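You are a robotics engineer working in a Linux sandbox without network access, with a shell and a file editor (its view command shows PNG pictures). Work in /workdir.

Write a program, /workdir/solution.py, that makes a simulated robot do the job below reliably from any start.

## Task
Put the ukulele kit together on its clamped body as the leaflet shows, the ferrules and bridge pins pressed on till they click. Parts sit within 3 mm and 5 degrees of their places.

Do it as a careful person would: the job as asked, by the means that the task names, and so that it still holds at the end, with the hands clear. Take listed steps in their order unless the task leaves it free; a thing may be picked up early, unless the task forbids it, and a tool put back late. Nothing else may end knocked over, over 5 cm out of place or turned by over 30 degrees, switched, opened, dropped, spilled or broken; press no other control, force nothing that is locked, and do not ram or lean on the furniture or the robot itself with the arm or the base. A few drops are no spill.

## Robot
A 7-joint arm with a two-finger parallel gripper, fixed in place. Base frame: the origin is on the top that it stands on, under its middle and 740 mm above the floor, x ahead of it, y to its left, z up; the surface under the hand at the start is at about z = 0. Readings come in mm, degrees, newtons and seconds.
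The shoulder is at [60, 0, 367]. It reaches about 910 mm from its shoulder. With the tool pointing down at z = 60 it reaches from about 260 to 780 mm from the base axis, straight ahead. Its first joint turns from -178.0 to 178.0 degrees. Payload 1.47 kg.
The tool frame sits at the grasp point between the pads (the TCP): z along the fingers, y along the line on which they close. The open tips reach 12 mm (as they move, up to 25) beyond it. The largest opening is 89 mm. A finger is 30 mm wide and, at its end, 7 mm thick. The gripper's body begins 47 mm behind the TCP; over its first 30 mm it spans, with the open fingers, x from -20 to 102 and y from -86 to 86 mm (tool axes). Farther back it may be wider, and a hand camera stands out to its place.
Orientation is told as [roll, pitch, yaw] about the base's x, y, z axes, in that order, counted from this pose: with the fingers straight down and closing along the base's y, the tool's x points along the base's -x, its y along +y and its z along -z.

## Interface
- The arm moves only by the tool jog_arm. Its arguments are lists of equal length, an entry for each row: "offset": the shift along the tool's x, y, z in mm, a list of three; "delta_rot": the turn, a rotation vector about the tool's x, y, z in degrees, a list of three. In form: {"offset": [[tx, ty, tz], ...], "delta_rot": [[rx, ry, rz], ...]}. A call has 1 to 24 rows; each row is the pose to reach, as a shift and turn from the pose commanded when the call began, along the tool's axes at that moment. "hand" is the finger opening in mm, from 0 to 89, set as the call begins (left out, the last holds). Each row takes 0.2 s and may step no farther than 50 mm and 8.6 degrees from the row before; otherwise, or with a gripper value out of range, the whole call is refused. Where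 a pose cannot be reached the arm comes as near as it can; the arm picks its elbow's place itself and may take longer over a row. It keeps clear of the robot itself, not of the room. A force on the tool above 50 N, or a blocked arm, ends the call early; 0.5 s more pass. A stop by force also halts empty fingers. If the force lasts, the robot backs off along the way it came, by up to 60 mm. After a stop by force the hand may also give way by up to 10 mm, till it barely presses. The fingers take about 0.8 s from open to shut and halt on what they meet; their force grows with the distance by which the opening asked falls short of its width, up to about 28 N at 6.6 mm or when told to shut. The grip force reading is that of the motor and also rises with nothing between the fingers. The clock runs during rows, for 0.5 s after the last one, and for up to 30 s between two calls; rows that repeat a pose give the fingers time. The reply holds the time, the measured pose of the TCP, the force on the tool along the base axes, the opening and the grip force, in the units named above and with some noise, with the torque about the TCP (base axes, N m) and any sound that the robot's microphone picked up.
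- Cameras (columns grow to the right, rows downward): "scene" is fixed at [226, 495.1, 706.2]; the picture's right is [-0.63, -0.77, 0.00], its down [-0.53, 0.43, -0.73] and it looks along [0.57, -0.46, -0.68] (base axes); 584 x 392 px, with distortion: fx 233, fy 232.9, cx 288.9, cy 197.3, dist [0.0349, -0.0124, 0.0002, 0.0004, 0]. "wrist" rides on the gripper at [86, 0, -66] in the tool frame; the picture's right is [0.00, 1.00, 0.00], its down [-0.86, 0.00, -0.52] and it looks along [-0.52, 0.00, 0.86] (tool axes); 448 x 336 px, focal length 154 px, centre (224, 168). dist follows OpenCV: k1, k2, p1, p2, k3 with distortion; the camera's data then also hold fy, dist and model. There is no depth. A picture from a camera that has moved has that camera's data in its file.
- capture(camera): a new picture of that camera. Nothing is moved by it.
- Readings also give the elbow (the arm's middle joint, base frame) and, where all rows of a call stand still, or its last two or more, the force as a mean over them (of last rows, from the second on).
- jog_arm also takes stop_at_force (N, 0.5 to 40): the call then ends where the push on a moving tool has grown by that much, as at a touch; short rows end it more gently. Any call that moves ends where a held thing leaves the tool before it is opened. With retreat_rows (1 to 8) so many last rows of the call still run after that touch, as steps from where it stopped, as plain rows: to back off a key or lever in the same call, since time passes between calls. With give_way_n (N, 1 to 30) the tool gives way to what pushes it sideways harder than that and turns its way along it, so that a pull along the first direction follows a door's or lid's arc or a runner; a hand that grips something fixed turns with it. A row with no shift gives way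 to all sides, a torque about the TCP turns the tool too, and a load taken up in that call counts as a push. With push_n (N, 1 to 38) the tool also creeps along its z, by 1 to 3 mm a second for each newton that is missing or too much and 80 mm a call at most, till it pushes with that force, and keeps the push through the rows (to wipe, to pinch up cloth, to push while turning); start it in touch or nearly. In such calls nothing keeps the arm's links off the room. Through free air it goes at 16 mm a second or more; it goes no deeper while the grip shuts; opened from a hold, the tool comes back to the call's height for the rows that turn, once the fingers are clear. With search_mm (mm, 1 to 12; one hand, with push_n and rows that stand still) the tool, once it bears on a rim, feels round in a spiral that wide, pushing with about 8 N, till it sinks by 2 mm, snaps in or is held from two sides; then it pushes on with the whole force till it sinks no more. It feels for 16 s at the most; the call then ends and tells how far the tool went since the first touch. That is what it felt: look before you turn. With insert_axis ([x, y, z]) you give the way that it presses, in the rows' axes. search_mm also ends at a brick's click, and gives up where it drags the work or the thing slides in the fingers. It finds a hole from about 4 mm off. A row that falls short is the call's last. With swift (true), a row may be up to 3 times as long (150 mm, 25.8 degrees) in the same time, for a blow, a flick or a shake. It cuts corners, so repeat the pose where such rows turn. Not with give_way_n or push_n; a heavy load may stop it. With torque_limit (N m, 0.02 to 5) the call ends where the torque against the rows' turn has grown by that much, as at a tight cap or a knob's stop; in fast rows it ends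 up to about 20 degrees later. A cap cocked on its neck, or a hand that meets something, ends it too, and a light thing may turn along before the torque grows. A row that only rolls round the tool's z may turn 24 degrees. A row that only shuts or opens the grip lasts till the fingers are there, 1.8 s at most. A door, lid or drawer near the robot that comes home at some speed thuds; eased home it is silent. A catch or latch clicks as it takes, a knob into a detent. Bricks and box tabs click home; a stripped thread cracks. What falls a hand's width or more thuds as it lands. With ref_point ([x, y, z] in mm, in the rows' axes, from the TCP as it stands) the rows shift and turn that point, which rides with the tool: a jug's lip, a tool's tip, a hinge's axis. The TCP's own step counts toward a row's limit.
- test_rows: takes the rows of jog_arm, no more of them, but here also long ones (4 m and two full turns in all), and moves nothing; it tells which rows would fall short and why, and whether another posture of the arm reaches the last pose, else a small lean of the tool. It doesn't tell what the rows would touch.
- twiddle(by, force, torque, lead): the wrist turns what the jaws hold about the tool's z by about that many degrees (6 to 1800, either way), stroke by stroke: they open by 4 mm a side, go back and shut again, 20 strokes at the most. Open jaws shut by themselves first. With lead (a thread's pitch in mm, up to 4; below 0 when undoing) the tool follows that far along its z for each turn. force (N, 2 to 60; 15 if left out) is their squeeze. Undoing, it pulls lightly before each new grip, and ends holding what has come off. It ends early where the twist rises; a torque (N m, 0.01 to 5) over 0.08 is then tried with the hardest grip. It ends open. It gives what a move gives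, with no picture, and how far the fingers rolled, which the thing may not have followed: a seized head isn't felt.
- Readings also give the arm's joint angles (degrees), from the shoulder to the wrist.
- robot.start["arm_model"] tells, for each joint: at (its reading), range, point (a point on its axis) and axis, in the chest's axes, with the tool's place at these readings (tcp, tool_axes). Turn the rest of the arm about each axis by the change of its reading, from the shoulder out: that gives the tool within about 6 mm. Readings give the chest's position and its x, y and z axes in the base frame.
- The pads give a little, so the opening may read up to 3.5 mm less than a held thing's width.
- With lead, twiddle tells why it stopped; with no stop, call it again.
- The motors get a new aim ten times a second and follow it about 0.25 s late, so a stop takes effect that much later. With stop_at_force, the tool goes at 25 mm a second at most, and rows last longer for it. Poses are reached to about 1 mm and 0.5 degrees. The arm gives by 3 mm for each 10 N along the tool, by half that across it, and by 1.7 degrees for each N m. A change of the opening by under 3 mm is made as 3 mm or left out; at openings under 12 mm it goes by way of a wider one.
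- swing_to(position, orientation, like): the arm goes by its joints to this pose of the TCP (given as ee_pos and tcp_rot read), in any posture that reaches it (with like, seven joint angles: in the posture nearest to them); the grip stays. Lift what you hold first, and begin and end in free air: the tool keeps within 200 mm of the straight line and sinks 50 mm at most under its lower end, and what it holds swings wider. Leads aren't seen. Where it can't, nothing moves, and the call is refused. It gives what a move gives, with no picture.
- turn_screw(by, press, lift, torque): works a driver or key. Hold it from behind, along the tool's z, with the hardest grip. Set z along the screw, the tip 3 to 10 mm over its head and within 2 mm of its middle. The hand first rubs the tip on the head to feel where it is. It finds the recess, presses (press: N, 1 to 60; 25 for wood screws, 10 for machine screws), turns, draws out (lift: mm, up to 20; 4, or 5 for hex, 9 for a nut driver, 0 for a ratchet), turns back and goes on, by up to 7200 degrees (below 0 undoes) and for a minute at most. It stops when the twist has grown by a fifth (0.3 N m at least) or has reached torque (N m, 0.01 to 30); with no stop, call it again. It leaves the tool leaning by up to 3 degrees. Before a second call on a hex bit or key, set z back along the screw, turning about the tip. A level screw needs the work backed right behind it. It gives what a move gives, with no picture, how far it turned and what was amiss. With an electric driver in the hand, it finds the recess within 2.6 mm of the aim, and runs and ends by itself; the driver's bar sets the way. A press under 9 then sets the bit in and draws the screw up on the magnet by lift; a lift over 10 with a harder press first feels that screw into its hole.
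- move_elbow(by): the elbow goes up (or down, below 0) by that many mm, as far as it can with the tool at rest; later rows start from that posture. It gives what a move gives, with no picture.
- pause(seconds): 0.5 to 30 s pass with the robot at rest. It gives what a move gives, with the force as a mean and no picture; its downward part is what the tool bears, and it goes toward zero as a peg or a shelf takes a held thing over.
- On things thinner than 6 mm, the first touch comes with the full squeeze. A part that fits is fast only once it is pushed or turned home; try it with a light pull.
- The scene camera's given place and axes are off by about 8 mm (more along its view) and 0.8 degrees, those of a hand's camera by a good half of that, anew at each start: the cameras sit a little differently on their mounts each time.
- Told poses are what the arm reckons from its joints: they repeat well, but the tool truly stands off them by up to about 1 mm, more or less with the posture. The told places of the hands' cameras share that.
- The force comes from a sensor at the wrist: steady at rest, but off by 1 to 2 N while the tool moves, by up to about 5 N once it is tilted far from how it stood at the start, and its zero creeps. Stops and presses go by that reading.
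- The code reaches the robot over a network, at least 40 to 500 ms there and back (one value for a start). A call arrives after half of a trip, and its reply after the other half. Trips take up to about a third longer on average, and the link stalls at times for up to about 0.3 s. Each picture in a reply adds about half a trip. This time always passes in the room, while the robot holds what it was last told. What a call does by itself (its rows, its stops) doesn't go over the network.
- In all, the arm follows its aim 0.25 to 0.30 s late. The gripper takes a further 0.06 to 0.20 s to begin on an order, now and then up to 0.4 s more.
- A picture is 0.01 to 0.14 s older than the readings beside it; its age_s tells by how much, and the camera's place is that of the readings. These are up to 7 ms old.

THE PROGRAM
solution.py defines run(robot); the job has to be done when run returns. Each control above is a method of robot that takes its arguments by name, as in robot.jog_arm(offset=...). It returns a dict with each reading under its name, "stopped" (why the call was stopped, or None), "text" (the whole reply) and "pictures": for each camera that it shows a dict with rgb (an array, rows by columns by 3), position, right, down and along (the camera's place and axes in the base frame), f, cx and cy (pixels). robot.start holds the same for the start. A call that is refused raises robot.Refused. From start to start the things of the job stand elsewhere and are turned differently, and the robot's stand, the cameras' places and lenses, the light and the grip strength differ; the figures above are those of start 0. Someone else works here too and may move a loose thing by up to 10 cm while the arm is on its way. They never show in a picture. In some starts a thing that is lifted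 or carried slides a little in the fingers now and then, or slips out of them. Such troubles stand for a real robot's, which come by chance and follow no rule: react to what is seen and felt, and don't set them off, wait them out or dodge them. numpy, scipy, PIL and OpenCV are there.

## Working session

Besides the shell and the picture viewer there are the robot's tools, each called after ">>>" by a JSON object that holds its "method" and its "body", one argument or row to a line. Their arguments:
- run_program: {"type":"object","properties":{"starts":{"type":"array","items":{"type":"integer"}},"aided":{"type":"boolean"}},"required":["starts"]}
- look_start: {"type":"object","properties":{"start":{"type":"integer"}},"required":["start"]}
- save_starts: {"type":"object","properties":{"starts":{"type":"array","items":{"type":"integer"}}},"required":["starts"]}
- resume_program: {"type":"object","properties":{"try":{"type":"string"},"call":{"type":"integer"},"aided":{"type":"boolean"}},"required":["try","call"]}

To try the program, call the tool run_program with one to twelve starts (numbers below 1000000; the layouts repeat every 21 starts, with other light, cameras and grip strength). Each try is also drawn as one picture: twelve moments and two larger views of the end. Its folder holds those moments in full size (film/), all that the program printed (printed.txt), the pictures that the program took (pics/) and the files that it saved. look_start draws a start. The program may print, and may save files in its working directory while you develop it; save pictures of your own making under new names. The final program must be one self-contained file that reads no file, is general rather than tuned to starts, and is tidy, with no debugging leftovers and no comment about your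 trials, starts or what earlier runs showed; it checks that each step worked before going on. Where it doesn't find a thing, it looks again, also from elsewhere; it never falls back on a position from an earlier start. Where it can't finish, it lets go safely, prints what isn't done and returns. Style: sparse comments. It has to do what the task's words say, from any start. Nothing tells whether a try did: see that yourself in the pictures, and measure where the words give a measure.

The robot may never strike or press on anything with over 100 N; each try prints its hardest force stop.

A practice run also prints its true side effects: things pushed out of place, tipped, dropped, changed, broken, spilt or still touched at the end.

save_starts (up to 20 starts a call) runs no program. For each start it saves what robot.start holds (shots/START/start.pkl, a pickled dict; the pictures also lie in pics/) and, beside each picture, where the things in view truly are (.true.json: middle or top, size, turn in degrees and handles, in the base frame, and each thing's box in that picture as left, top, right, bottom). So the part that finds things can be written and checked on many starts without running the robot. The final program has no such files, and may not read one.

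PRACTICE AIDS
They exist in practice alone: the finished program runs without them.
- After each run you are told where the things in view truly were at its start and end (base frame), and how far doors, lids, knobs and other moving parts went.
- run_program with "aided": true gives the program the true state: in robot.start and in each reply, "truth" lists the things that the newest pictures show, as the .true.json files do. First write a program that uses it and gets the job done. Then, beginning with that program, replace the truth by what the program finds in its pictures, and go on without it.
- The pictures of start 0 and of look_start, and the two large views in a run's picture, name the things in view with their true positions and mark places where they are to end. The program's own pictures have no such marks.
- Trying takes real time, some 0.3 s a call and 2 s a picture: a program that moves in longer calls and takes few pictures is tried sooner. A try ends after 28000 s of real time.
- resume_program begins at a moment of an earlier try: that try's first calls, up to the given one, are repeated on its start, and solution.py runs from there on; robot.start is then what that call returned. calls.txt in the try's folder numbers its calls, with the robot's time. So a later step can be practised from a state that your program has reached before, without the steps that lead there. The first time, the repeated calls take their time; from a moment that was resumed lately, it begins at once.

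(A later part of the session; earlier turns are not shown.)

```bash
cd /workdir && cat src/p6_job.py
```

```text
# ---------------------------------------------------------------- the job

LEANS = range(-44, 45, 4)
TRIAL_SHIFTS = [(0, 0), (0, 0), (-0.8, 0), (0.8, 0), (0, 0.8), (0, -0.8), (-1.6, 0), (1.6, 0), (-2.5, 0), (2.5, 0)]
ATTEMPTS, LIFT = 6, 20
Choice = namedtuple("Choice", "cost grip tool spin")


def sideways(tool, x, y, z=0.0):
    """The tool pose shifted level along its own x and y, and up."""
    along_y = unit(tool[:3, 1] * (1, 1, 0))
    return at(*(x * np.cross(Z, along_y) + y * along_y + z * Z)) @ tool


def opening_for(grip):
    return min(89.0, max(grip.width + 10, 14))


def tools_for(grips):
    """(cost, grip, tool pose in the part's frame) for each way to apply the grips."""
    options = [(grip.cost + abs(lean) / 6, grip, tool_for(grip, lean)) for grip in grips
               for lean in (grip.leans[:1] if grip.leans else LEANS)]
    return [option for option in options if option[2] is not None]


class Job(Bench):
    def __init__(self, robot):
        super().__init__(robot)
        self.held = self.pinch = None
        self.missed = []

    def seat(self, step):
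        return self.pose_of(step.base) @ step.seat

    # ------------------------------------------------------------ taking a part

    def choose(self, name, grips, seat=None):
        """The way to take the part that best suits where it lies and, if given, its seat."""
        (part, pose), options = self.thing(name), []
        for cost, grip, tool in tools_for(grips):
            placing = 0 if seat is None else strain(seat @ tool)
            for spin in range(0, 360, part.symmetry):
                pick = pose @ at(yaw=spin) @ tool
                total = cost + placing + strain(pick) + 0.5 * (spin == part.symmetry == 180)
                if total < np.inf:
                    roll = abs(polar(pick)[3] - (180 if seat is None else polar(seat @ tool)[3]))
                    again = sum(gap(pick, other)[0] < 15 and abs(pick[:3, 1] @ other[:3, 1]) > 0.8 for other in self.missed)
                    total += min(strain(sideways(pick, -60, 0, 30)), 2) / 4 + roll / 400 + 2 * again
                    options.append((total, grip, tool, spin))
        boxes, best = self.obstacles(name), Choice(np.inf, None, None, 0)
        for total, grip, tool, spin in sorted(options, key=lambda option: option[0]):
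            if total >= best.cost:
                break
            hand, pick = hand_cloud(opening_for(grip)), pose @ at(yaw=spin) @ tool
            ends = [at(z=3) @ pick, at(z=LIFT) @ pick] + ([] if seat is None else [at(z=3) @ seat @ tool])
            if all(clearance(boxes, hand, end) > 1.2 for end in ends):
                room = min(clearance(boxes, hand[hand[:, 2] < -25], end) for end in ends)
                total += 12 * ramp(room, 12, 3)
                if room > 3 and total < best.cost:
                    best = Choice(total, grip, tool, spin)
        if best.grip: note("choose", round(best[0], 2), tuple(best.grip), best.spin, polar(pose @ at(yaw=best.spin) @ best.tool).round(), seat is None or polar(seat @ best.tool).round())  #DEV
        return best

    def peek(self, hover, x, y):
        """A picture from beside the hover pose."""
        shifts = itertools.product((1, 0.6, 0.3), (8, 40, 80), (1, -1) if y else (1,))
        options = [(k / 2, sideways(hover, x * share, y * side, rise)) for k, (share, rise, side) in enumerate(shifts)]
        return [self.arm.look()] if self.visit(options, 6) else []

    def sight(self, name, grip, tool):
        """Hovers over the part and measures it from close by."""
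        anchor, views = HOLDER.name if name in self.stock else name, []
        for _ in range(3):
            part, pose = self.thing(name)
            hover, pinch = at(z=grip.depth + 14) @ pose @ tool, apply(pose, (grip.x, grip.y, 0))
            if not views:
                eye = apply(hover, self.arm.mount[:3, 3]) - pinch
                views = self.peek(hover, -np.hypot(*eye[:2]) * (0.4 if length_of(part) > 150 else 0.9), 0)
            self.travel(hover)
            views.append(self.arm.look())
            model, before = self.where[anchor]
            fit = measure(model, self.screened(views, anchor), before, (4,) + FINE, apply(inv(before), pinch))
            note("source", fit.share, fit.count, delta(before, fit.pose), fit.pose[:3, 3]); keep(name + "_src", views, source=fit.pose, item=pose)  #DEV
            if fit.share < 0.6 or support(model.edges, views[-1:], fit.pose) < 0.5:
                raise Moved(f"the {anchor} is not where it was")
            spin = wrap(yaw_of(before) - yaw_of(fit.pose)) if model.symmetry < 30 else 0
            if model is ROSETTE:
                spin = carving_angle(views[0], fit.pose)
            self.where[anchor] = model, fit.pose @ at(yaw=spin)
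            if gap(self.pose_of(name), pose)[0] < 4:
                break
        pose = self.pose_of(name)
        if name in self.stock:
            spread = (0.5, 0.5, 0.1, 0.1, 0.1, 0.01 if part.symmetry < 180 else 0.5)
            fit = refine(part.edges, self.screened(views, name), pose, spread)
            note("item", fit.share, fit.count, support(part.edges, views[-1:], fit.pose), delta(pose, fit.pose))  #DEV
            if fit.share < 0.5 or support(part.edges, views[-1:], fit.pose) < 0.4:
                self.forget(name, pose[:3, 3])
                raise Trouble(f"the {name} is not in the holder")
            pose = levelled(fit.pose)
        return pose

    def pick(self, name, choice):
        """Takes the part and lifts it."""
        arm, (_, grip, tool, spin) = self.arm, choice
        if grip is None:
            raise Trouble(f"the {name} cannot be reached")
        known = self.stock if name in self.stock else self.where
        part, place = known[name]
        known[name] = part, place @ at(yaw=spin)
        arm.fingers(opening_for(grip))
        pose = self.sight(name, grip, tool)
        arm.settle(at(z=grip.depth + 5) @ pose @ tool, within=0.5, hop=6)
        arm.nudge(pose @ tool, 2, stop_at_force=7)
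        note("at", delta(pose @ tool, arm.pose), arm.force)  #DEV
        if gap(arm.pose, pose @ tool)[0] > 2.2:
            self.missed.append(pose @ tool)
            raise Moved(f"the fingers met something on the way to the {name}")
        if part is FALLEN.get(part.name) and depth_of(part) - grip.depth < 1 and arm.touch(4, 2):
            note("floor", self.tip_level() + depth_of(part) - pose[2, 3], arm.force)  #DEV
            pose = at(*pose[:2, 3], self.tip_level() + depth_of(part), yaw_of(pose))
        arm.fingers(0)
        note("closed", arm.width, arm.reading["gripper_force"], arm.force)  #DEV
        if abs(arm.width - grip.width) > 2.5:
            self.missed.append(pose @ tool)
            raise Moved(f"the fingers did not get hold of the {name}")
        held = inv(arm.pose) @ pose
        held[1, 3] -= apply(held, (grip.x, grip.y, 0))[1]
        self.forget(name, pose[:3, 3])
        self.pinch = apply(held, (grip.x, grip.y, -grip.depth / 2))
        self.hold(part, held)
        arm.grasp = arm.width
        arm.shift((0, 0, LIFT), 3)

    def hold(self, part, held):
        self.held, self.load = held, moved(held, part.boxes)

    def release(self):
        self.arm.grasp, self.held, self.load = None, None, []
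        self.arm.fingers(min(89, max(self.arm.width + 8, 14)))
        self.arm.shift((0, 0, 18), 5)

    def put_down(self, name, part, lean=None):
        """Sets the held part on a free piece of the table. With a lean it is let go tilted, and tips over."""
        arm, boxes, points, options = self.arm, self.obstacles(), self.points(), []
        spots = apply(self.body, [(x, y, -60) for x in range(-480, 401, 30) for y in range(-180, 151, 30)])
        dx, dy, _ = (spots - SHOULDER).T
        costs = (120 / np.clip(box_distance(boxes, spots), 1, 120) + np.abs(np.hypot(dx, dy) - 480) / 120
                 + 2 * ramp(np.abs(np.degrees(np.arctan2(dy, dx))), 50, 80)
                 + np.linalg.norm(spots - arm.pose[:3, 3], axis=1) / 600)
        attitude = inv(self.held) if lean is None else turn(Y * lean) @ DOWN @ at(*-self.pinch)
        regrips = [self.held @ tool_for(grip) for grip in part.grips[:2] if lean is None]
        for k, yaw in itertools.product(np.argsort(costs)[:30], ALL_ROUND):
            tool = at(*spots[k], yaw) @ attitude
            tool[2, 3] += 14 - apply(tool, points)[:, 2].min()
            if box_distance(boxes, apply(tool, [-170 * Z, -247 * Z])).min() > 90:
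                options.append((costs[k] + sum(min(strain(tool @ regrip), 2) for regrip in regrips), tool))
        if not self.visit(options, 10):
            raise Trouble(f"there is no room to set the {name} down")
        arm.shift((0, 0, -6), 3, stop_at_force=4)
        arm.touch(18)
        arm.shift((0, 0, 0.5))
        pose = arm.pose @ self.held
        note("put down", polar(arm.pose).round(), pose[:3, 3])  #DEV
        self.last_seen[name] = apply(pose, middle_of(part))
        self.release()

    def swing_upright(self, part, swing):
        """Bears the held part against the edge of the clamped body, so that it turns between the pads."""
        arm, pivot = self.arm, self.held @ at(*swing.pivot)
        stages = [(angle, swing.lean) for angle in np.arange(swing.lean, 90.1, 7.5)]
        stages += [(90, lean) for lean in np.arange(swing.lean - 7.5, -0.1, -7.5)]
        path = [at(yaw=90 + 90 * np.sign(swing.contact[0])) @ at(*-apply(turn(Y * angle), swing.contact) - swing.below * Z)
                @ turn(Y * lean) @ inv(pivot) for angle, lean in stages]
        clear = at(2.5 * (swing.below > 0))
        hover = at(z=swing.below + 8) @ clear @ path[0]
        others, points = self.obstacles("body"), self.points()
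        rims = [rim for rim in (self.body @ rim for rim in body_rims())
                if all(strain(rim @ pose) < np.inf and clearance(others, points, rim @ pose) > 5 for pose in path[::3])]
        if not self.visit([(strain(rim @ path[-1]), rim @ hover) for rim in rims], 3):
            raise Trouble(f"there is no room to turn the {part.name} upright")
        rim = arm.aim @ inv(hover)
        arm.settle(rim @ hover, hop=5)
        arm.nudge(rim @ clear @ path[0], 2)
        note("fold", polar(arm.pose).round(), arm.reading["joint angles"], arm.force, rim[:3, 0])  #DEV
        arm.force_along([rim @ pose for pose in [*path, at(-1) @ path[-1]]])
        self.hold(part, pivot @ turn(Y * 90) @ at(*-np.array(swing.pivot)) @ side_lie(part))
        self.pinch = pivot[:3, 3]
        arm.line(rim @ at(4) @ path[-1], 2)
        arm.shift((0, 0, 16), 4)
        arm.shift(-9 * rim[:3, 0])
        keep("fold1" + part.name, [arm.look()], held=self.held, rim=rim, pinch=self.pinch, truth=truth_in_hand(arm, self.held)); note("folded", truth_in_hand(arm, self.held), arm.reading["joint angles"])  #DEV

    def stands_in_hand(self, step):
        """Whether the swung pin has come upright. If so, reckons its yaw so that the hand has room at its seat."""
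        before = self.held
        if self.in_hand(step.part, self.arm.look(), np.arange(-90, 26, 5)) < 0.55 or gap(before, self.held)[1] > 28:
            return False
        boxes, hand, options = self.obstacles(), hand_cloud(self.arm.width + 8), []
        for yaw in range(0, 360, 15):
            tool = at(z=3) @ self.seat(step) @ inv(self.held @ at(yaw=yaw))
            options.append((strain(tool) + 3 * ramp(clearance(boxes, hand, tool), 2.5, 0), yaw))
        self.hold(step.part, self.held @ at(yaw=min(options)[1]))
        return True

    def find(self, step):
        self.arm.fingers(89)
        if step.name in self.stock:
            self.find_large(HOLDER)
        elif step.part.name in FALLEN:
            self.find_small(step.name, step.part)
        else:
            self.find_large(step.part)

    def fetch(self, step, search):
        """Gets the part into the hand, held as its seat needs it."""
        name, part = step.name, step.part
        for count in range(7):
            if search or name not in self.stock:
                self.find(step)
            lie = self.thing(name)[0]
            choice = self.choose(name, lie.grips, self.seat(step) if lie is part else None)
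            if choice.cost > (1e3 if count else 8):
                spare = self.choose(name, any_grips(lie))
                if spare.cost + 4 < choice.cost:
                    self.pick(name, spare)
                    self.put_down(name, lie)
                    continue
            self.pick(name, choice)
            if lie is part:
                return
            if choice.grip.leans:
                self.put_down(name, lie, choice.grip.leans[1])
                continue
            self.swing_upright(part, lie.swing)
            if part is PIN and self.stands_in_hand(step):
                return
            self.put_down(name, part)
        raise Trouble(f"the {name} could not be taken the right way up")

    # ------------------------------------------------------------ putting it in

    def sight_frame(self):
        """A frame at the pinch, with z along the camera's line of sight and y along the pads' travel."""
        sight = self.pinch - self.arm.mount[:3, 3]
        return at(*self.pinch) @ turn(Y * np.degrees(np.arctan2(sight[0], sight[2])))

    def in_hand(self, part, view, swings=()):
        """Measures how the part has slid along the pads. A small one shows that only across the line of sight."""
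        frame, length, swung = self.sight_frame(), length_of(part), len(swings) > 0
        group, start, view.blockers = placed(inv(frame) @ self.held, part.edges), view.tool @ frame, view.hand
        spread = ((0.8, 0.3, 0.02, 0.3, 4 if swung else 0.7, 0.3) if length < 60 else
                  (0.5, 0.5, 0.5, 0.6, 0.7, 0.6) if length < 150 else (0.6, 0.5, 0.6, 0.7, 1.5, 0.7))
        fit = refine(group, [view], start, spread)
        if fit.share < 0.8 or swung:
            slides = itertools.product(np.arange(-5, 5.1, 1 if length < 150 else 1.25),
                                       (0,) if length < 60 else np.arange(-5, 5.1, 2.5),
                                       swings if swung else np.arange(-10, 10.1, 2 if length > 150 else 5) if length > 60 else (0,))
            guesses = [(np.linalg.norm([x, z, swing / 4]), start @ at(x, 0, z) @ turn(Y * swing)) for x, z, swing in slides]
            guesses.sort(key=lambda g: g[0] / 100 - support(group, [view], g[1], 1.1))
            for _, guess in guesses[:3]:
                other = refine(group, [view], guess, spread)
                if other.share > max(fit.share + 0.08, 0.6):
                    fit = other
        note("in hand", fit.share, fit.count, delta(start, fit.pose)); keep(part.name + "_hand", [view], before=self.held, pinch=self.pinch)  #DEV
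        if fit.share > 0.45:
            self.hold(part, frame @ inv(start) @ fit.pose @ inv(frame) @ self.held)
        return fit.share

    def above(self, seat, height):
        return at(z=height) @ seat @ inv(self.held)

    def proud(self, seat):
        return (self.arm.pose @ self.held)[2, 3] - seat[2, 3]

    def aim_at_seat(self, step):
        """Hovers over the seat and measures it and the held part in the same picture."""
        views = self.peek(self.above(self.seat(step), step.entry + 12), *step.peek)
        if views:
            self.in_hand(step.part, views[0])
        self.travel(self.above(self.seat(step), step.entry + 12))
        views.append(self.arm.look())
        self.in_hand(step.part, views[-1])
        base = self.pose_of(step.base)
        fit = refine(step.socket, self.screened(views, step.base), base, (1.5, 1.5, 0.7, 0.1, 0.1, 0.3),
                     pivot=step.seat[:3, 3])
        note("socket", fit.share, fit.count, fit.doubt[:3], delta(base @ step.seat, fit.pose @ step.seat)); keep(step.name + "_sock", views, held=self.held, base=fit.pose)  #DEV
        return (fit.pose if fit.share > 0.55 else base) @ step.seat

    def gauge(self, step, seat):
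        """Touches the part down beside its socket, to feel the slide that the camera cannot see."""
        arm, start = self.arm, self.above(seat, step.entry + 5)
        aside = (sideways(start, *step.rim) - start)[:3, 3]
        arm.line(at(*aside * np.sign(aside @ seat[:3, 0] + 0.01)) @ start, 4)
        if not arm.touch(11, 2.5):
            raise Trouble(f"the {step.name} is not held as it should be")
        error = self.proud(seat) - step.entry
        note("gauge", error, arm.force)  #DEV
        sight = self.sight_frame()[:3, 2]
        way = sight / (arm.pose[2, :3] @ sight) if abs(error) > 0.9 else arm.pose[2, :3]
        self.hold(step.part, at(*-error * way) @ self.held)
        arm.shift((0, 0, 6), 3)

    def lower(self, step, seat):
        """Lowers the part in stages, yielding to side forces."""
        arm = self.arm
        arm.wait()
        free, clicks = arm.force, arm.clicks
        left, aside, stalls = step.entry + 2.5, seat[:3, 3] - (arm.pose @ self.held)[:3, 3], 0
        for stage in range(14):
            goal = seat.copy()
            goal[:3, 3] = (arm.pose @ self.held)[:3, 3] + (*aside[:2], -min(8, left + 4))
            arm.nudge(goal @ inv(self.held), 0.8, stop_at_force=3 if step.clicks or not stage else 8)
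            arm.wait()
            if length_of(step.part) > 150:
                self.in_hand(step.part, arm.look())
            before, left = left, self.proud(seat)
            note("down", delta(seat, arm.pose @ self.held), (arm.force - free) @ seat[:3, :3])  #DEV
            stalls += before - left < 1
            if left < 1.4 or stalls == 2 or step.clicks and before - left < 6.5:
                break
            force = (arm.force - free) * (1, 1, 0)
            aside = np.clip(force / 6, -0.5, 0.5) * (np.linalg.norm(force) > 0.6)
        if step.part is PIN:
            arm.push(6, free)
            if self.proud(seat) < step.loose and arm.clicks == clicks:
                arm.push(19, free)

    def insert(self, step):
        arm, seat = self.arm, self.aim_at_seat(step)
        if step.rim:
            self.gauge(step, seat)
        for x, y in TRIAL_SHIFTS:
            target = sideways(self.above(seat, 0), x, y) @ self.held
            arm.settle(self.above(target, step.entry + 2.5), self.held[:3, 3])
            note("settled", (x, y), delta(at(z=step.entry + 2.5) @ seat, arm.pose @ self.held))  #DEV
            self.lower(step, target)
            if self.proud(seat) < step.loose:
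                self.release()
                self.where[step.name] = step.part, seat
                return
            arm.shift((0, 0, step.entry + 8 - self.proud(seat)), 2)
            self.in_hand(step.part, arm.look())
        raise Trouble(f"the {step.name} would not go in")

    def press(self, step, clicks):
        """Pushes the part home with the fingertips, and checks its height."""
        arm, seat = self.arm, self.pose_of(step.name)
        arm.fingers(step.presses[0].width)
        hover = at(z=10) @ seat
        if not self.visit([(cost * 1.5, hover @ tool) for cost, _, tool in tools_for(step.presses)], 0.3):
            raise Trouble(f"the {step.name} cannot be pressed")
        arm.settle(arm.aim, (0, 0, 25), 0.35 if step.clicks else 1, 5)
        arm.wait()
        free = arm.force
        arm.touch(14)
        for force in (30, 38) if step.clicks else (6, 22):
            arm.push(force, free)
            height = self.tip_level() - seat[2, 3] + step.presses[0].depth
            note("press", force, arm.width, height)  #DEV
            if arm.clicks > clicks if step.clicks else height < 1.5:
                break
        if step.part is FERRULE:
            arm.fingers(16)
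        arm.shift((0, 0, 45), 9)
        if step.clicks and arm.clicks == clicks:
            raise Trouble(f"the {step.name} did not click")
        if not step.clicks and abs(height) > 2.2:
            raise Trouble(f"the {step.name} does not sit flush")

    def tip_level(self):
        return apply(self.arm.pose, [(x, 0, tip_depth(self.arm.width)) for x in (15, -15)])[:, 2].min()

    def in_place(self, step, views):
        """Whether the views show the part in its seat; if so, notes just where."""
        part, seat = step.part, self.seat(step)
        spread = (1, 1, 0.3, 0.1, 0.1, 0.01 if part.symmetry < 180 else 0.5)
        fits = [refine(part.edges, self.screened(views, step.name), at(z=rise) @ seat, spread)
                for rise in ((0, 3, 6) if part is PIN else (0,))]
        fit = max(fits, key=lambda f: f.share)
        spin = carving_angle(views[-1], fit.pose) if part is ROSETTE else 0
        note("in place", step.name, fit.share, fit.count, delta(seat, fit.pose), spin); keep(step.name + "_done", views, seat=seat)  #DEV
        if fit.share < 0.55 or np.hypot(*(fit.pose - seat)[:2, 3]) > 2.3 or abs(spin) > 4:
            return False
        self.where[step.name] = part, seat if step.clicks else levelled(fit.pose)
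        return True

    def inspect(self, step):
        self.arm.fingers(89)
        views = self.look_round(apply(self.seat(step), middle_of(step.part)), 150 + length_of(step.part) / 3, 2)
        return bool(views) and self.in_place(step, views)

    def free_hand(self, step):
        """After a mishap: sets down what is still held, and draws the hand back."""
        arm = self.arm
        for _ in range(2):
            if arm.grasp:
                try:
                    arm.shift((0, 0, step.entry + 15), 4)
                    self.put_down(step.name, step.part)
                except Trouble as trouble:
                    note("free hand:", trouble)  #DEV
                    continue
        if arm.grasp:
            arm.touch(arm.pose[2, 3])
        if self.held is not None:
            self.last_seen[step.name] = apply(arm.pose @ self.held, middle_of(step.part))
        self.release()

    def secure(self, step, clicks):
        """Presses the seated part home and checks it."""
        if not (step.clicks and self.arm.clicks > clicks):
            self.press(step, clicks)
        if not step.clicks:
            self.arm.wait()
            if not (self.in_place(step, [self.arm.look()]) or self.inspect(step)):
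                raise Trouble(f"the {step.name} is not in its place")

    def near_seat(self, step):
        middle = middle_of(step.part)
        place = apply(self.pose_of(step.name), middle) if step.name in self.where else self.last_seen.get(step.name)
        return place is not None and np.linalg.norm(place - apply(self.seat(step), middle)) < 50

    def take_out(self, step):
        self.pick(step.name, self.choose(step.name, step.part.grips))
        self.arm.shift((0, 0, step.entry), 3)
        self.put_down(step.name, step.part)

    def fit_part(self, step):
        """Fits one part. After a mishap it looks where the part is now, and goes on from there."""
        clicks, troubles, presses, self.missed = self.arm.clicks, [], 0, []
        while len(troubles) < ATTEMPTS and sum(isinstance(trouble, Missing) for trouble in troubles) < 2:
            try:
                seated = bool(troubles) and self.near_seat(step) and self.inspect(step)
                if seated and presses == 2:
                    self.take_out(step)
                if not seated or presses == 2:
                    presses = 0
                    self.fetch(step, search=bool(troubles) and isinstance(troubles[-1], Moved))
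                    self.insert(step)
                presses += 1
                return self.secure(step, clicks)
            except Trouble as trouble:
                note("TROUBLE", trouble); print(step.name, "-", trouble)  #DEV
                troubles.append(trouble)
                self.free_hand(step)
        raise troubles[-1]

    def prepare(self, steps):
        self.arm.shift((0, 0, max(0, 330 - self.arm.pose[2, 3])))
        self.find_body()
        self.calibrate()
        self.survey([NECK, FRETBOARD, BRIDGE, ROSETTE, HOLDER])
        for name, boxes in RESTS.items():
            if name in self.where:
                self.fixtures = self.fixtures + moved(self.pose_of(name), boxes)
        slots = {name: iter(poses) for name, poses in IN_HOLDER.items()}
        self.stock = {step.name: (step.part, next(slots[step.part.name])) for step in steps if step.part.name in slots}

    def withdraw(self):
        self.arm.fingers(89)
        self.arm.shift((0, 0, max(0, 260 - self.arm.pose[2, 3])))


def run(robot):
    job, steps, failed = Job(robot), leaflet(), []
    job.prepare(steps)
    for step in steps:
        if ONLY and step.name not in ONLY: continue  #DEV
        note("=====", step.name, job.arm.reading["time_s"]); DEV.update(step=step.name, job=job)  #DEV
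        if step.base in failed:
            failed.append(step.name)
            continue
        try:
            job.fit_part(step)
        except Trouble:
            failed.append(step.name)
    job.withdraw()
    print("failed:", failed)
```

```bash
cd /workdir && cat src/p4_arm.py
```

```text
# ---------------------------------------------------------------- moving

SHOULDER = np.array([60.0, 0.0, 367.0])
OWN_BOXES = [box((-140, 137), (-130, 221), (80, 100)), box((-100, 100), (-100, 100), (0, 80)),
             box((10, 110), (-50, 50), (100, 430)), box((-135, -65), (135, 205), (100, 1200))]
WRIST_BOXES = [box((-34, 34), (-54, 54), (-160, -77)), box((-57, -34), (-20, 20), (-125, -88)),
               box((-15, 15), (-15, 15), (-27, 1), at(86.4, 0, -66.3) @ turn(Y * -31)),
               box((34, 85), (-6, 6), (-115, -80)), box((-42, 42), (-42, 42), (-280, -160))]


def cloud(boxes, step=14.0):
    """Points on the boxes' surfaces."""
    out = []
    for b in boxes:
        axes = [np.linspace(-1, 1, int(min(2 * h / step, 12)) + 2) for h in b.half]
        grid = np.stack(np.meshgrid(*axes), -1).reshape(-1, 3)
        out.append(apply(b.pose, grid[np.abs(grid).max(1) == 1] * b.half))
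    return np.concatenate(out)


@functools.cache
def hand_cloud(opening):
    palm, *fingers = hand_boxes(opening)
    return np.r_[cloud(fingers, 9), cloud([palm] + WRIST_BOXES, 30)]


def polar(pose, near=180.0):
    """Bearing, radius, height, yaw counted from the bearing, and lean of a tool pose."""
    dx, dy, _ = pose[:3, 3] - SHOULDER
    bearing, yaw = np.degrees(np.arctan2(dy, dx)), yaw_of(pose @ DOWN)
    lean = rotvec_of(at(yaw=-yaw) @ pose @ DOWN)
    return np.array([bearing, np.hypot(dx, dy), pose[2, 3], near + wrap(yaw - bearing - near), *lean[:2]])


def unpolar(p):
    return at(*SHOULDER[:2], 0, p[0]) @ at(p[1], 0, p[2], p[3]) @ turn([p[4], p[5], 0]) @ DOWN


def strain(pose):
    """0 for a comfortable tool pose, more towards the limits of the elbow-up arm, infinite beyond them."""
    x, y, z = pose[:3, 3] - 247 * pose[:3, 2] - SHOULDER
    radius = math.hypot(x, y)
    stretch = math.hypot(radius - 76, z)
    if stretch > 644 or radius < 168 or stretch < 140:
        return np.inf
    upper = math.atan2(z, radius - 76) + math.acos(min((298 ** 2 + stretch ** 2 - 351 ** 2) / (596 * stretch), 1))
    forearm = math.atan2(z - 298 * math.sin(upper), radius - 76 - 298 * math.cos(upper)) - math.radians(12.7)
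    # Seen along the tool, the elbow should lie towards the base, or else the wrist flips over.
    reach = 342 * math.cos(forearm) + 76
    bend = np.array([x * reach / radius, y * reach / radius, 342 * math.sin(forearm)]) @ pose[:3, :2]
    across = unit(np.array([-y, x, 0]) @ pose[:3, :2])
    outward = across[::-1] * (-1, 1)
    inward = bend @ outward
    roll = bend + max(40 - inward, 0) * outward
    last_joint = abs(math.degrees(math.atan2(roll[1], roll[0])))
    loads = [(stretch - 615) / 29, (205 - radius) / 37, (85 - inward) / 130]
    return np.inf if max(loads) > 1 else 3 * sum(max(load, 0) for load in loads) + 6 * ramp(last_joint, 135, 180) ** 1.5


def clearance(boxes, points, pose):
    world = apply(pose, points)
    middle = (world.min(0) + world.max(0)) / 2
    reach = np.linalg.norm(world - middle, axis=1).max() + 40
    near = [b for b in boxes if box_distance([b], middle[None])[0] < reach]
    return min(world[:, 2].min(), box_distance(near, world).min())


def straight(a, b, step=40.0):
    change = inv(a) @ b
    shift, rotvec = change[:3, 3], rotvec_of(change)
    count = int(max(np.linalg.norm(shift) / step, np.linalg.norm(rotvec) / 8)) + 1
    return [a @ twist(np.r_[shift, rotvec] * k / count) for k in range(1, count + 1)]


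def arcs(corners):
    """Rows along straight lines in polar space, which keep the last joint within its range."""
    rows = []
    for a, b in zip(corners, corners[1:]):
        d = b - a
        length = np.linalg.norm([np.radians(d[0]) * max(a[1], b[1]), d[1], d[2]])
        angle = max(abs(d[0] + d[3]) + np.hypot(d[4], d[5]), abs(d[0]))
        if length > 0.05 or angle > 0.05:
            count = int(max(length / 42, angle / 8)) + 1
            rows += [unpolar(a + d * k / count) for k in range(1, count + 1)]
    return rows


class Arm:
    def __init__(self, robot):
        self.robot = robot
        self.reading = robot.start
        self.aim = self.pose
        self.correction = np.eye(4)
        self.mounts = [inv(self.pose) @ camera_pose(robot.start["pictures"]["wrist"])]
        self.clicks = 0
        self.grasp = None

    @property
    def pose(self):
        pose = at(*self.reading["ee_pos"])
        pose[:3, :3] = Rotation.from_euler("xyz", self.reading["tcp_rot"], degrees=True).as_matrix()
        return pose @ DOWN

    @property
    def width(self):
        return self.reading["width"]

    @property
    def force(self):
        return np.array(self.reading["contact_force"])

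    @property
    def told_mount(self):
        first = self.mounts[0]
        changes = [np.r_[m[:3, 3], rotvec_of(m)] for m in (inv(first) @ m for m in self.mounts)]
        return first @ twist(np.median(changes, axis=0))

    @property
    def mount(self):
        return self.told_mount @ self.correction

    def listen(self, reading):
        sounds = [line for line in reading.get("text", "").splitlines() if line.startswith("heard")]
        self.clicks += any("snap" in line or "click" in line for line in sounds)
        if sounds or reading.get("stopped") and "as was asked" not in reading["stopped"]: note("  !!", reading.get("time_s"), sounds, (reading.get("stopped") or "")[:70], reading.get("width"), reading.get("ee_pos"))  #DEV
        return reading

    def take(self, reading):
        self.reading = self.listen(reading)
        if reading["stopped"]:
            self.aim = self.pose
        if self.grasp and self.width < 0.6 * self.grasp:
            self.grasp = None
            raise Dropped("it slipped out of the fingers")

    def arrived(self):
        distance, angle = gap(self.aim, self.pose)
        return distance < 3 and angle < 1.5

    def rows_for(self, poses):
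        steps = [inv(self.aim) @ pose for pose in poses]
        return {"offset": [s[:3, 3].round(3).tolist() for s in steps],
                "delta_rot": [rotvec_of(s).round(4).tolist() for s in steps]}

    def send(self, poses, **options):
        try:
            reading = self.robot.jog_arm(**self.rows_for(poses), **options)
        except self.robot.Refused as refusal:
            raise Trouble(f"a move was refused: {refusal}")
        self.aim = poses[-1]
        self.take(reading)

    def jog(self, poses, **options):
        """Runs through the poses; False if the arm was stopped or fell short."""
        while poses:
            count = 20 if any(gap(self.aim, p)[1] > 160 for p in poses[:24]) else 24
            self.send(poses[:count], **options)
            poses = poses[count:]
            if self.reading["stopped"]:
                return False
            if not self.arrived():
                self.wait()
            if not self.arrived():
                note("  !! short", gap(self.aim, self.pose), self.reading["joint angles"], self.force)  #DEV
                # Out of reach the robot forgets its aim; held back by something, it keeps it.
                if np.linalg.norm(self.force) < 7:
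                    self.aim = self.pose
                return False
        return True

    def line(self, goal, step=40.0, **options):
        return self.jog(straight(self.aim, goal, step), **options)

    def shift(self, offset, step=40.0, **options):
        return self.line(at(*offset) @ self.aim, step, **options)

    def nudge(self, goal, step, **options):
        """Moves so that the measured pose, rather than the commanded one, comes to the goal."""
        return self.line(goal @ inv(self.pose) @ self.aim, step, **options)

    def touch(self, depth, force=3.0):
        """Goes down until the hand meets something; False if it does not."""
        self.shift((0, 0, -depth), 0.8, stop_at_force=force)
        return bool(self.reading["stopped"])

    def push(self, force, free):
        """Presses straight down with that force, or until a click, and lets off again.

        The arm yields outwards under load, so the aim leads inwards and follows what side force remains.
        """
        start, clicks, trim = self.pose, self.clicks, np.zeros(3)
        inward = unit((SHOULDER - start[:3, 3]) * (1, 1, 0))
        first, sunk = self.aim, 0.0
        for _ in range(45):
            felt, travel = self.force - free, start[2, 3] - self.pose[2, 3]
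            if felt[2] > force or self.clicks > clicks or travel > 12 or self.reading["stopped"] and sunk:
                break
            sunk += np.clip(0.3 * (force + 1 - felt[2]), 0.6, 1.2 if felt[2] < 14 else 2)
            trim += np.clip(0.2 * felt * (1, 1, 0), -0.6, 0.6)
            lead = 0.53 * max(sunk - travel - 0.5, 0) * (felt[2] > 1.5)
            self.send([at(*(trim + lead * inward - sunk * Z)) @ first] * 3)
            note("    push", sunk, start[2, 3] - self.pose[2, 3], (self.pose - start)[:2, 3], self.force - free, self.width)  #DEV
        self.line(at(z=0.3) @ self.pose, 3)

    def force_along(self, poses):
        """Runs through the poses against a resistance, with the aim leading by as much as the arm yields."""
        for pose in poses:
            for _ in range(3):
                self.send([at(*np.clip((self.aim - self.pose)[:3, 3], -7, 7)) @ pose] * 2)
                note("     ", (self.pose - pose)[:3, 3], self.force, self.width)  #DEV
                if np.linalg.norm((self.pose - pose)[:3, 3]) < 1.1:
                    break

    def wait(self, seconds=0.5):
        self.take(self.robot.pause(seconds=seconds))

    def fingers(self, opening):
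        self.jog([self.aim] * 3, hand=float(opening))
        for _ in range(5):
            before = self.width
            self.wait()
            if abs(self.width - before) < 0.15:
                break

    def here(self):
        return polar(self.aim, 180 - self.reading["joint angles"][6] / 2)

    def can_follow(self, corners):
        poses = []
        for a, b in zip(corners, corners[1:]):
            count = int(max(abs(b[0] - a[0]) / 30, abs(b[0] + b[3] - a[0] - a[3]) / 60)) + 1
            poses += [unpolar(a + (b - a) * k / count) for k in range(1, count + 1)]
        try:
            return "every row is in reach" in self.listen(self.robot.test_rows(**self.rows_for(poses[:24])))["text"]
        except self.robot.Refused:
            return True

    def route(self, goal, boxes, points):
        """The lowest clear way to the goal, as polar corners."""
        a, b = self.here(), polar(goal)
        ends = [clearance(boxes, points, pose) for pose in (self.aim, goal)]
        lowest = min((points @ pose[2, :3]).min() for pose in (self.aim, goal))
        far = np.linalg.norm(self.aim[:2, 3] - goal[:2, 3]) > 110
        base = max(a[2], b[2], 85 - lowest if far else 0)
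        best = -np.inf, None
        slants = (0, 20, 45) if min(a[1], b[1]) < 180 else (0,)
        for rise, detour, slant in itertools.product((0, 25, 60, 110, 170), (None, (230, 660), (330, 330)), slants):
            high = [np.r_[p[0], p[1] + slant * (p[1] < 180), base + rise, p[3:]] for p in (a, b)]
            if detour:
                high[1:1] = [np.r_[p[0], np.clip(p[1], *detour), p[2:4], 0, 0] for p in high]
            corners = [a, *high, b]
            rows = arcs(corners)
            room = min([clearance(boxes, points, pose) for pose in rows] + ends)
            strained = sum(strain(pose) == np.inf for pose in rows[2:-2])
            if room >= min(15, min(ends) - 0.5) and not strained:
                return corners
            if room >= min(2, min(ends) - 5):
                best = max(best, (min(room, 15) - 3 * strained, corners), key=lambda option: option[0])
        if best[1] is None:
            raise Unreachable("there is no clear way")
        return best[1]

    def travel(self, goal, boxes, points):
        for _ in range(6):
            rows = arcs(self.route(goal, boxes, points))
            start = polar(self.aim)[0]
            near = [*itertools.takewhile(lambda row: abs(polar(row)[0] - start) < 75, rows)]
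            whole = len(near) == len(rows)
            arrived = self.jog(near + [goal] * 3 * whole)
            if self.reading["stopped"]:
                raise Trouble("the hand met something on its way")
            if abs(self.reading["joint angles"][2]) > 35:
                self.straighten(boxes, points)
            elif not arrived:
                break
            if whole and gap(self.pose, goal)[0] < 3:
                return
        raise Unreachable("the arm could not get there")

    def straighten(self, boxes, points):
        """Swings the elbow upright again, which drifts aside as the arm goes round."""
        start, joints = self.aim, self.reading["joint angles"]
        rise = next((z for z in (0, 20, 40, 70, 100) if clearance(boxes, points, at(z=z - 25) @ start) > 10), 100)
        if max(abs(joints[2]), abs(joints[4])) > 80:
            rise = max(rise, 400 - start[2, 3])
        self.shift((0, 0, rise))
        joints, (bearing, _, _, roll, _, _) = self.reading["joint angles"], self.here()
        like = [bearing, joints[1] * np.cos(np.radians(joints[2])), 0, joints[3], 0, joints[5], 180 - roll]
        try:
            self.take(self.robot.swing_to(position=self.reading["ee_pos"], orientation=self.reading["tcp_rot"],
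                                          like=[float(angle) for angle in like]))
        except self.robot.Refused:
            self.take(self.robot.move_elbow(by=400))
        note("  straighten", rise, np.round(joints), np.round(self.reading["joint angles"]))  #DEV
        self.aim = self.pose
        self.jog(straight(self.aim, start) + [start] * 2)

    def settle(self, goal, point=(0, 0, 0), within=0.25, hop=8.0):
        """Lands on the goal from above. The joints stick, so each correction needs a run-up."""
        aim = goal
        for _ in range(6):
            if not self.jog(straight(self.aim, at(z=hop) @ aim) + straight(at(z=hop) @ aim, aim, 4) + [aim] * 2):
                return False
            miss = apply(goal, point) - apply(self.pose, point)
            spin = wrap(yaw_of(goal @ DOWN) - yaw_of(self.pose @ DOWN))
            if np.hypot(*miss[:2]) <= within and abs(miss[2]) < 0.7 and abs(spin) < 0.35:
                break
            centre = apply(aim, point)
            aim = at(*(centre + 0.8 * miss), spin * (abs(spin) > 0.25)) @ at(*-centre) @ aim
        return True

    def look(self):
        view = View(self.listen(self.robot.capture(camera="wrist"))["pictures"]["wrist"], self.correction)
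        self.mounts.append(inv(self.pose) @ view.told)
        view.tool = view.told @ inv(self.told_mount)
        view.hand = view.blockers = moved(view.tool, hand_boxes(self.width, 0.8))
        return view
```

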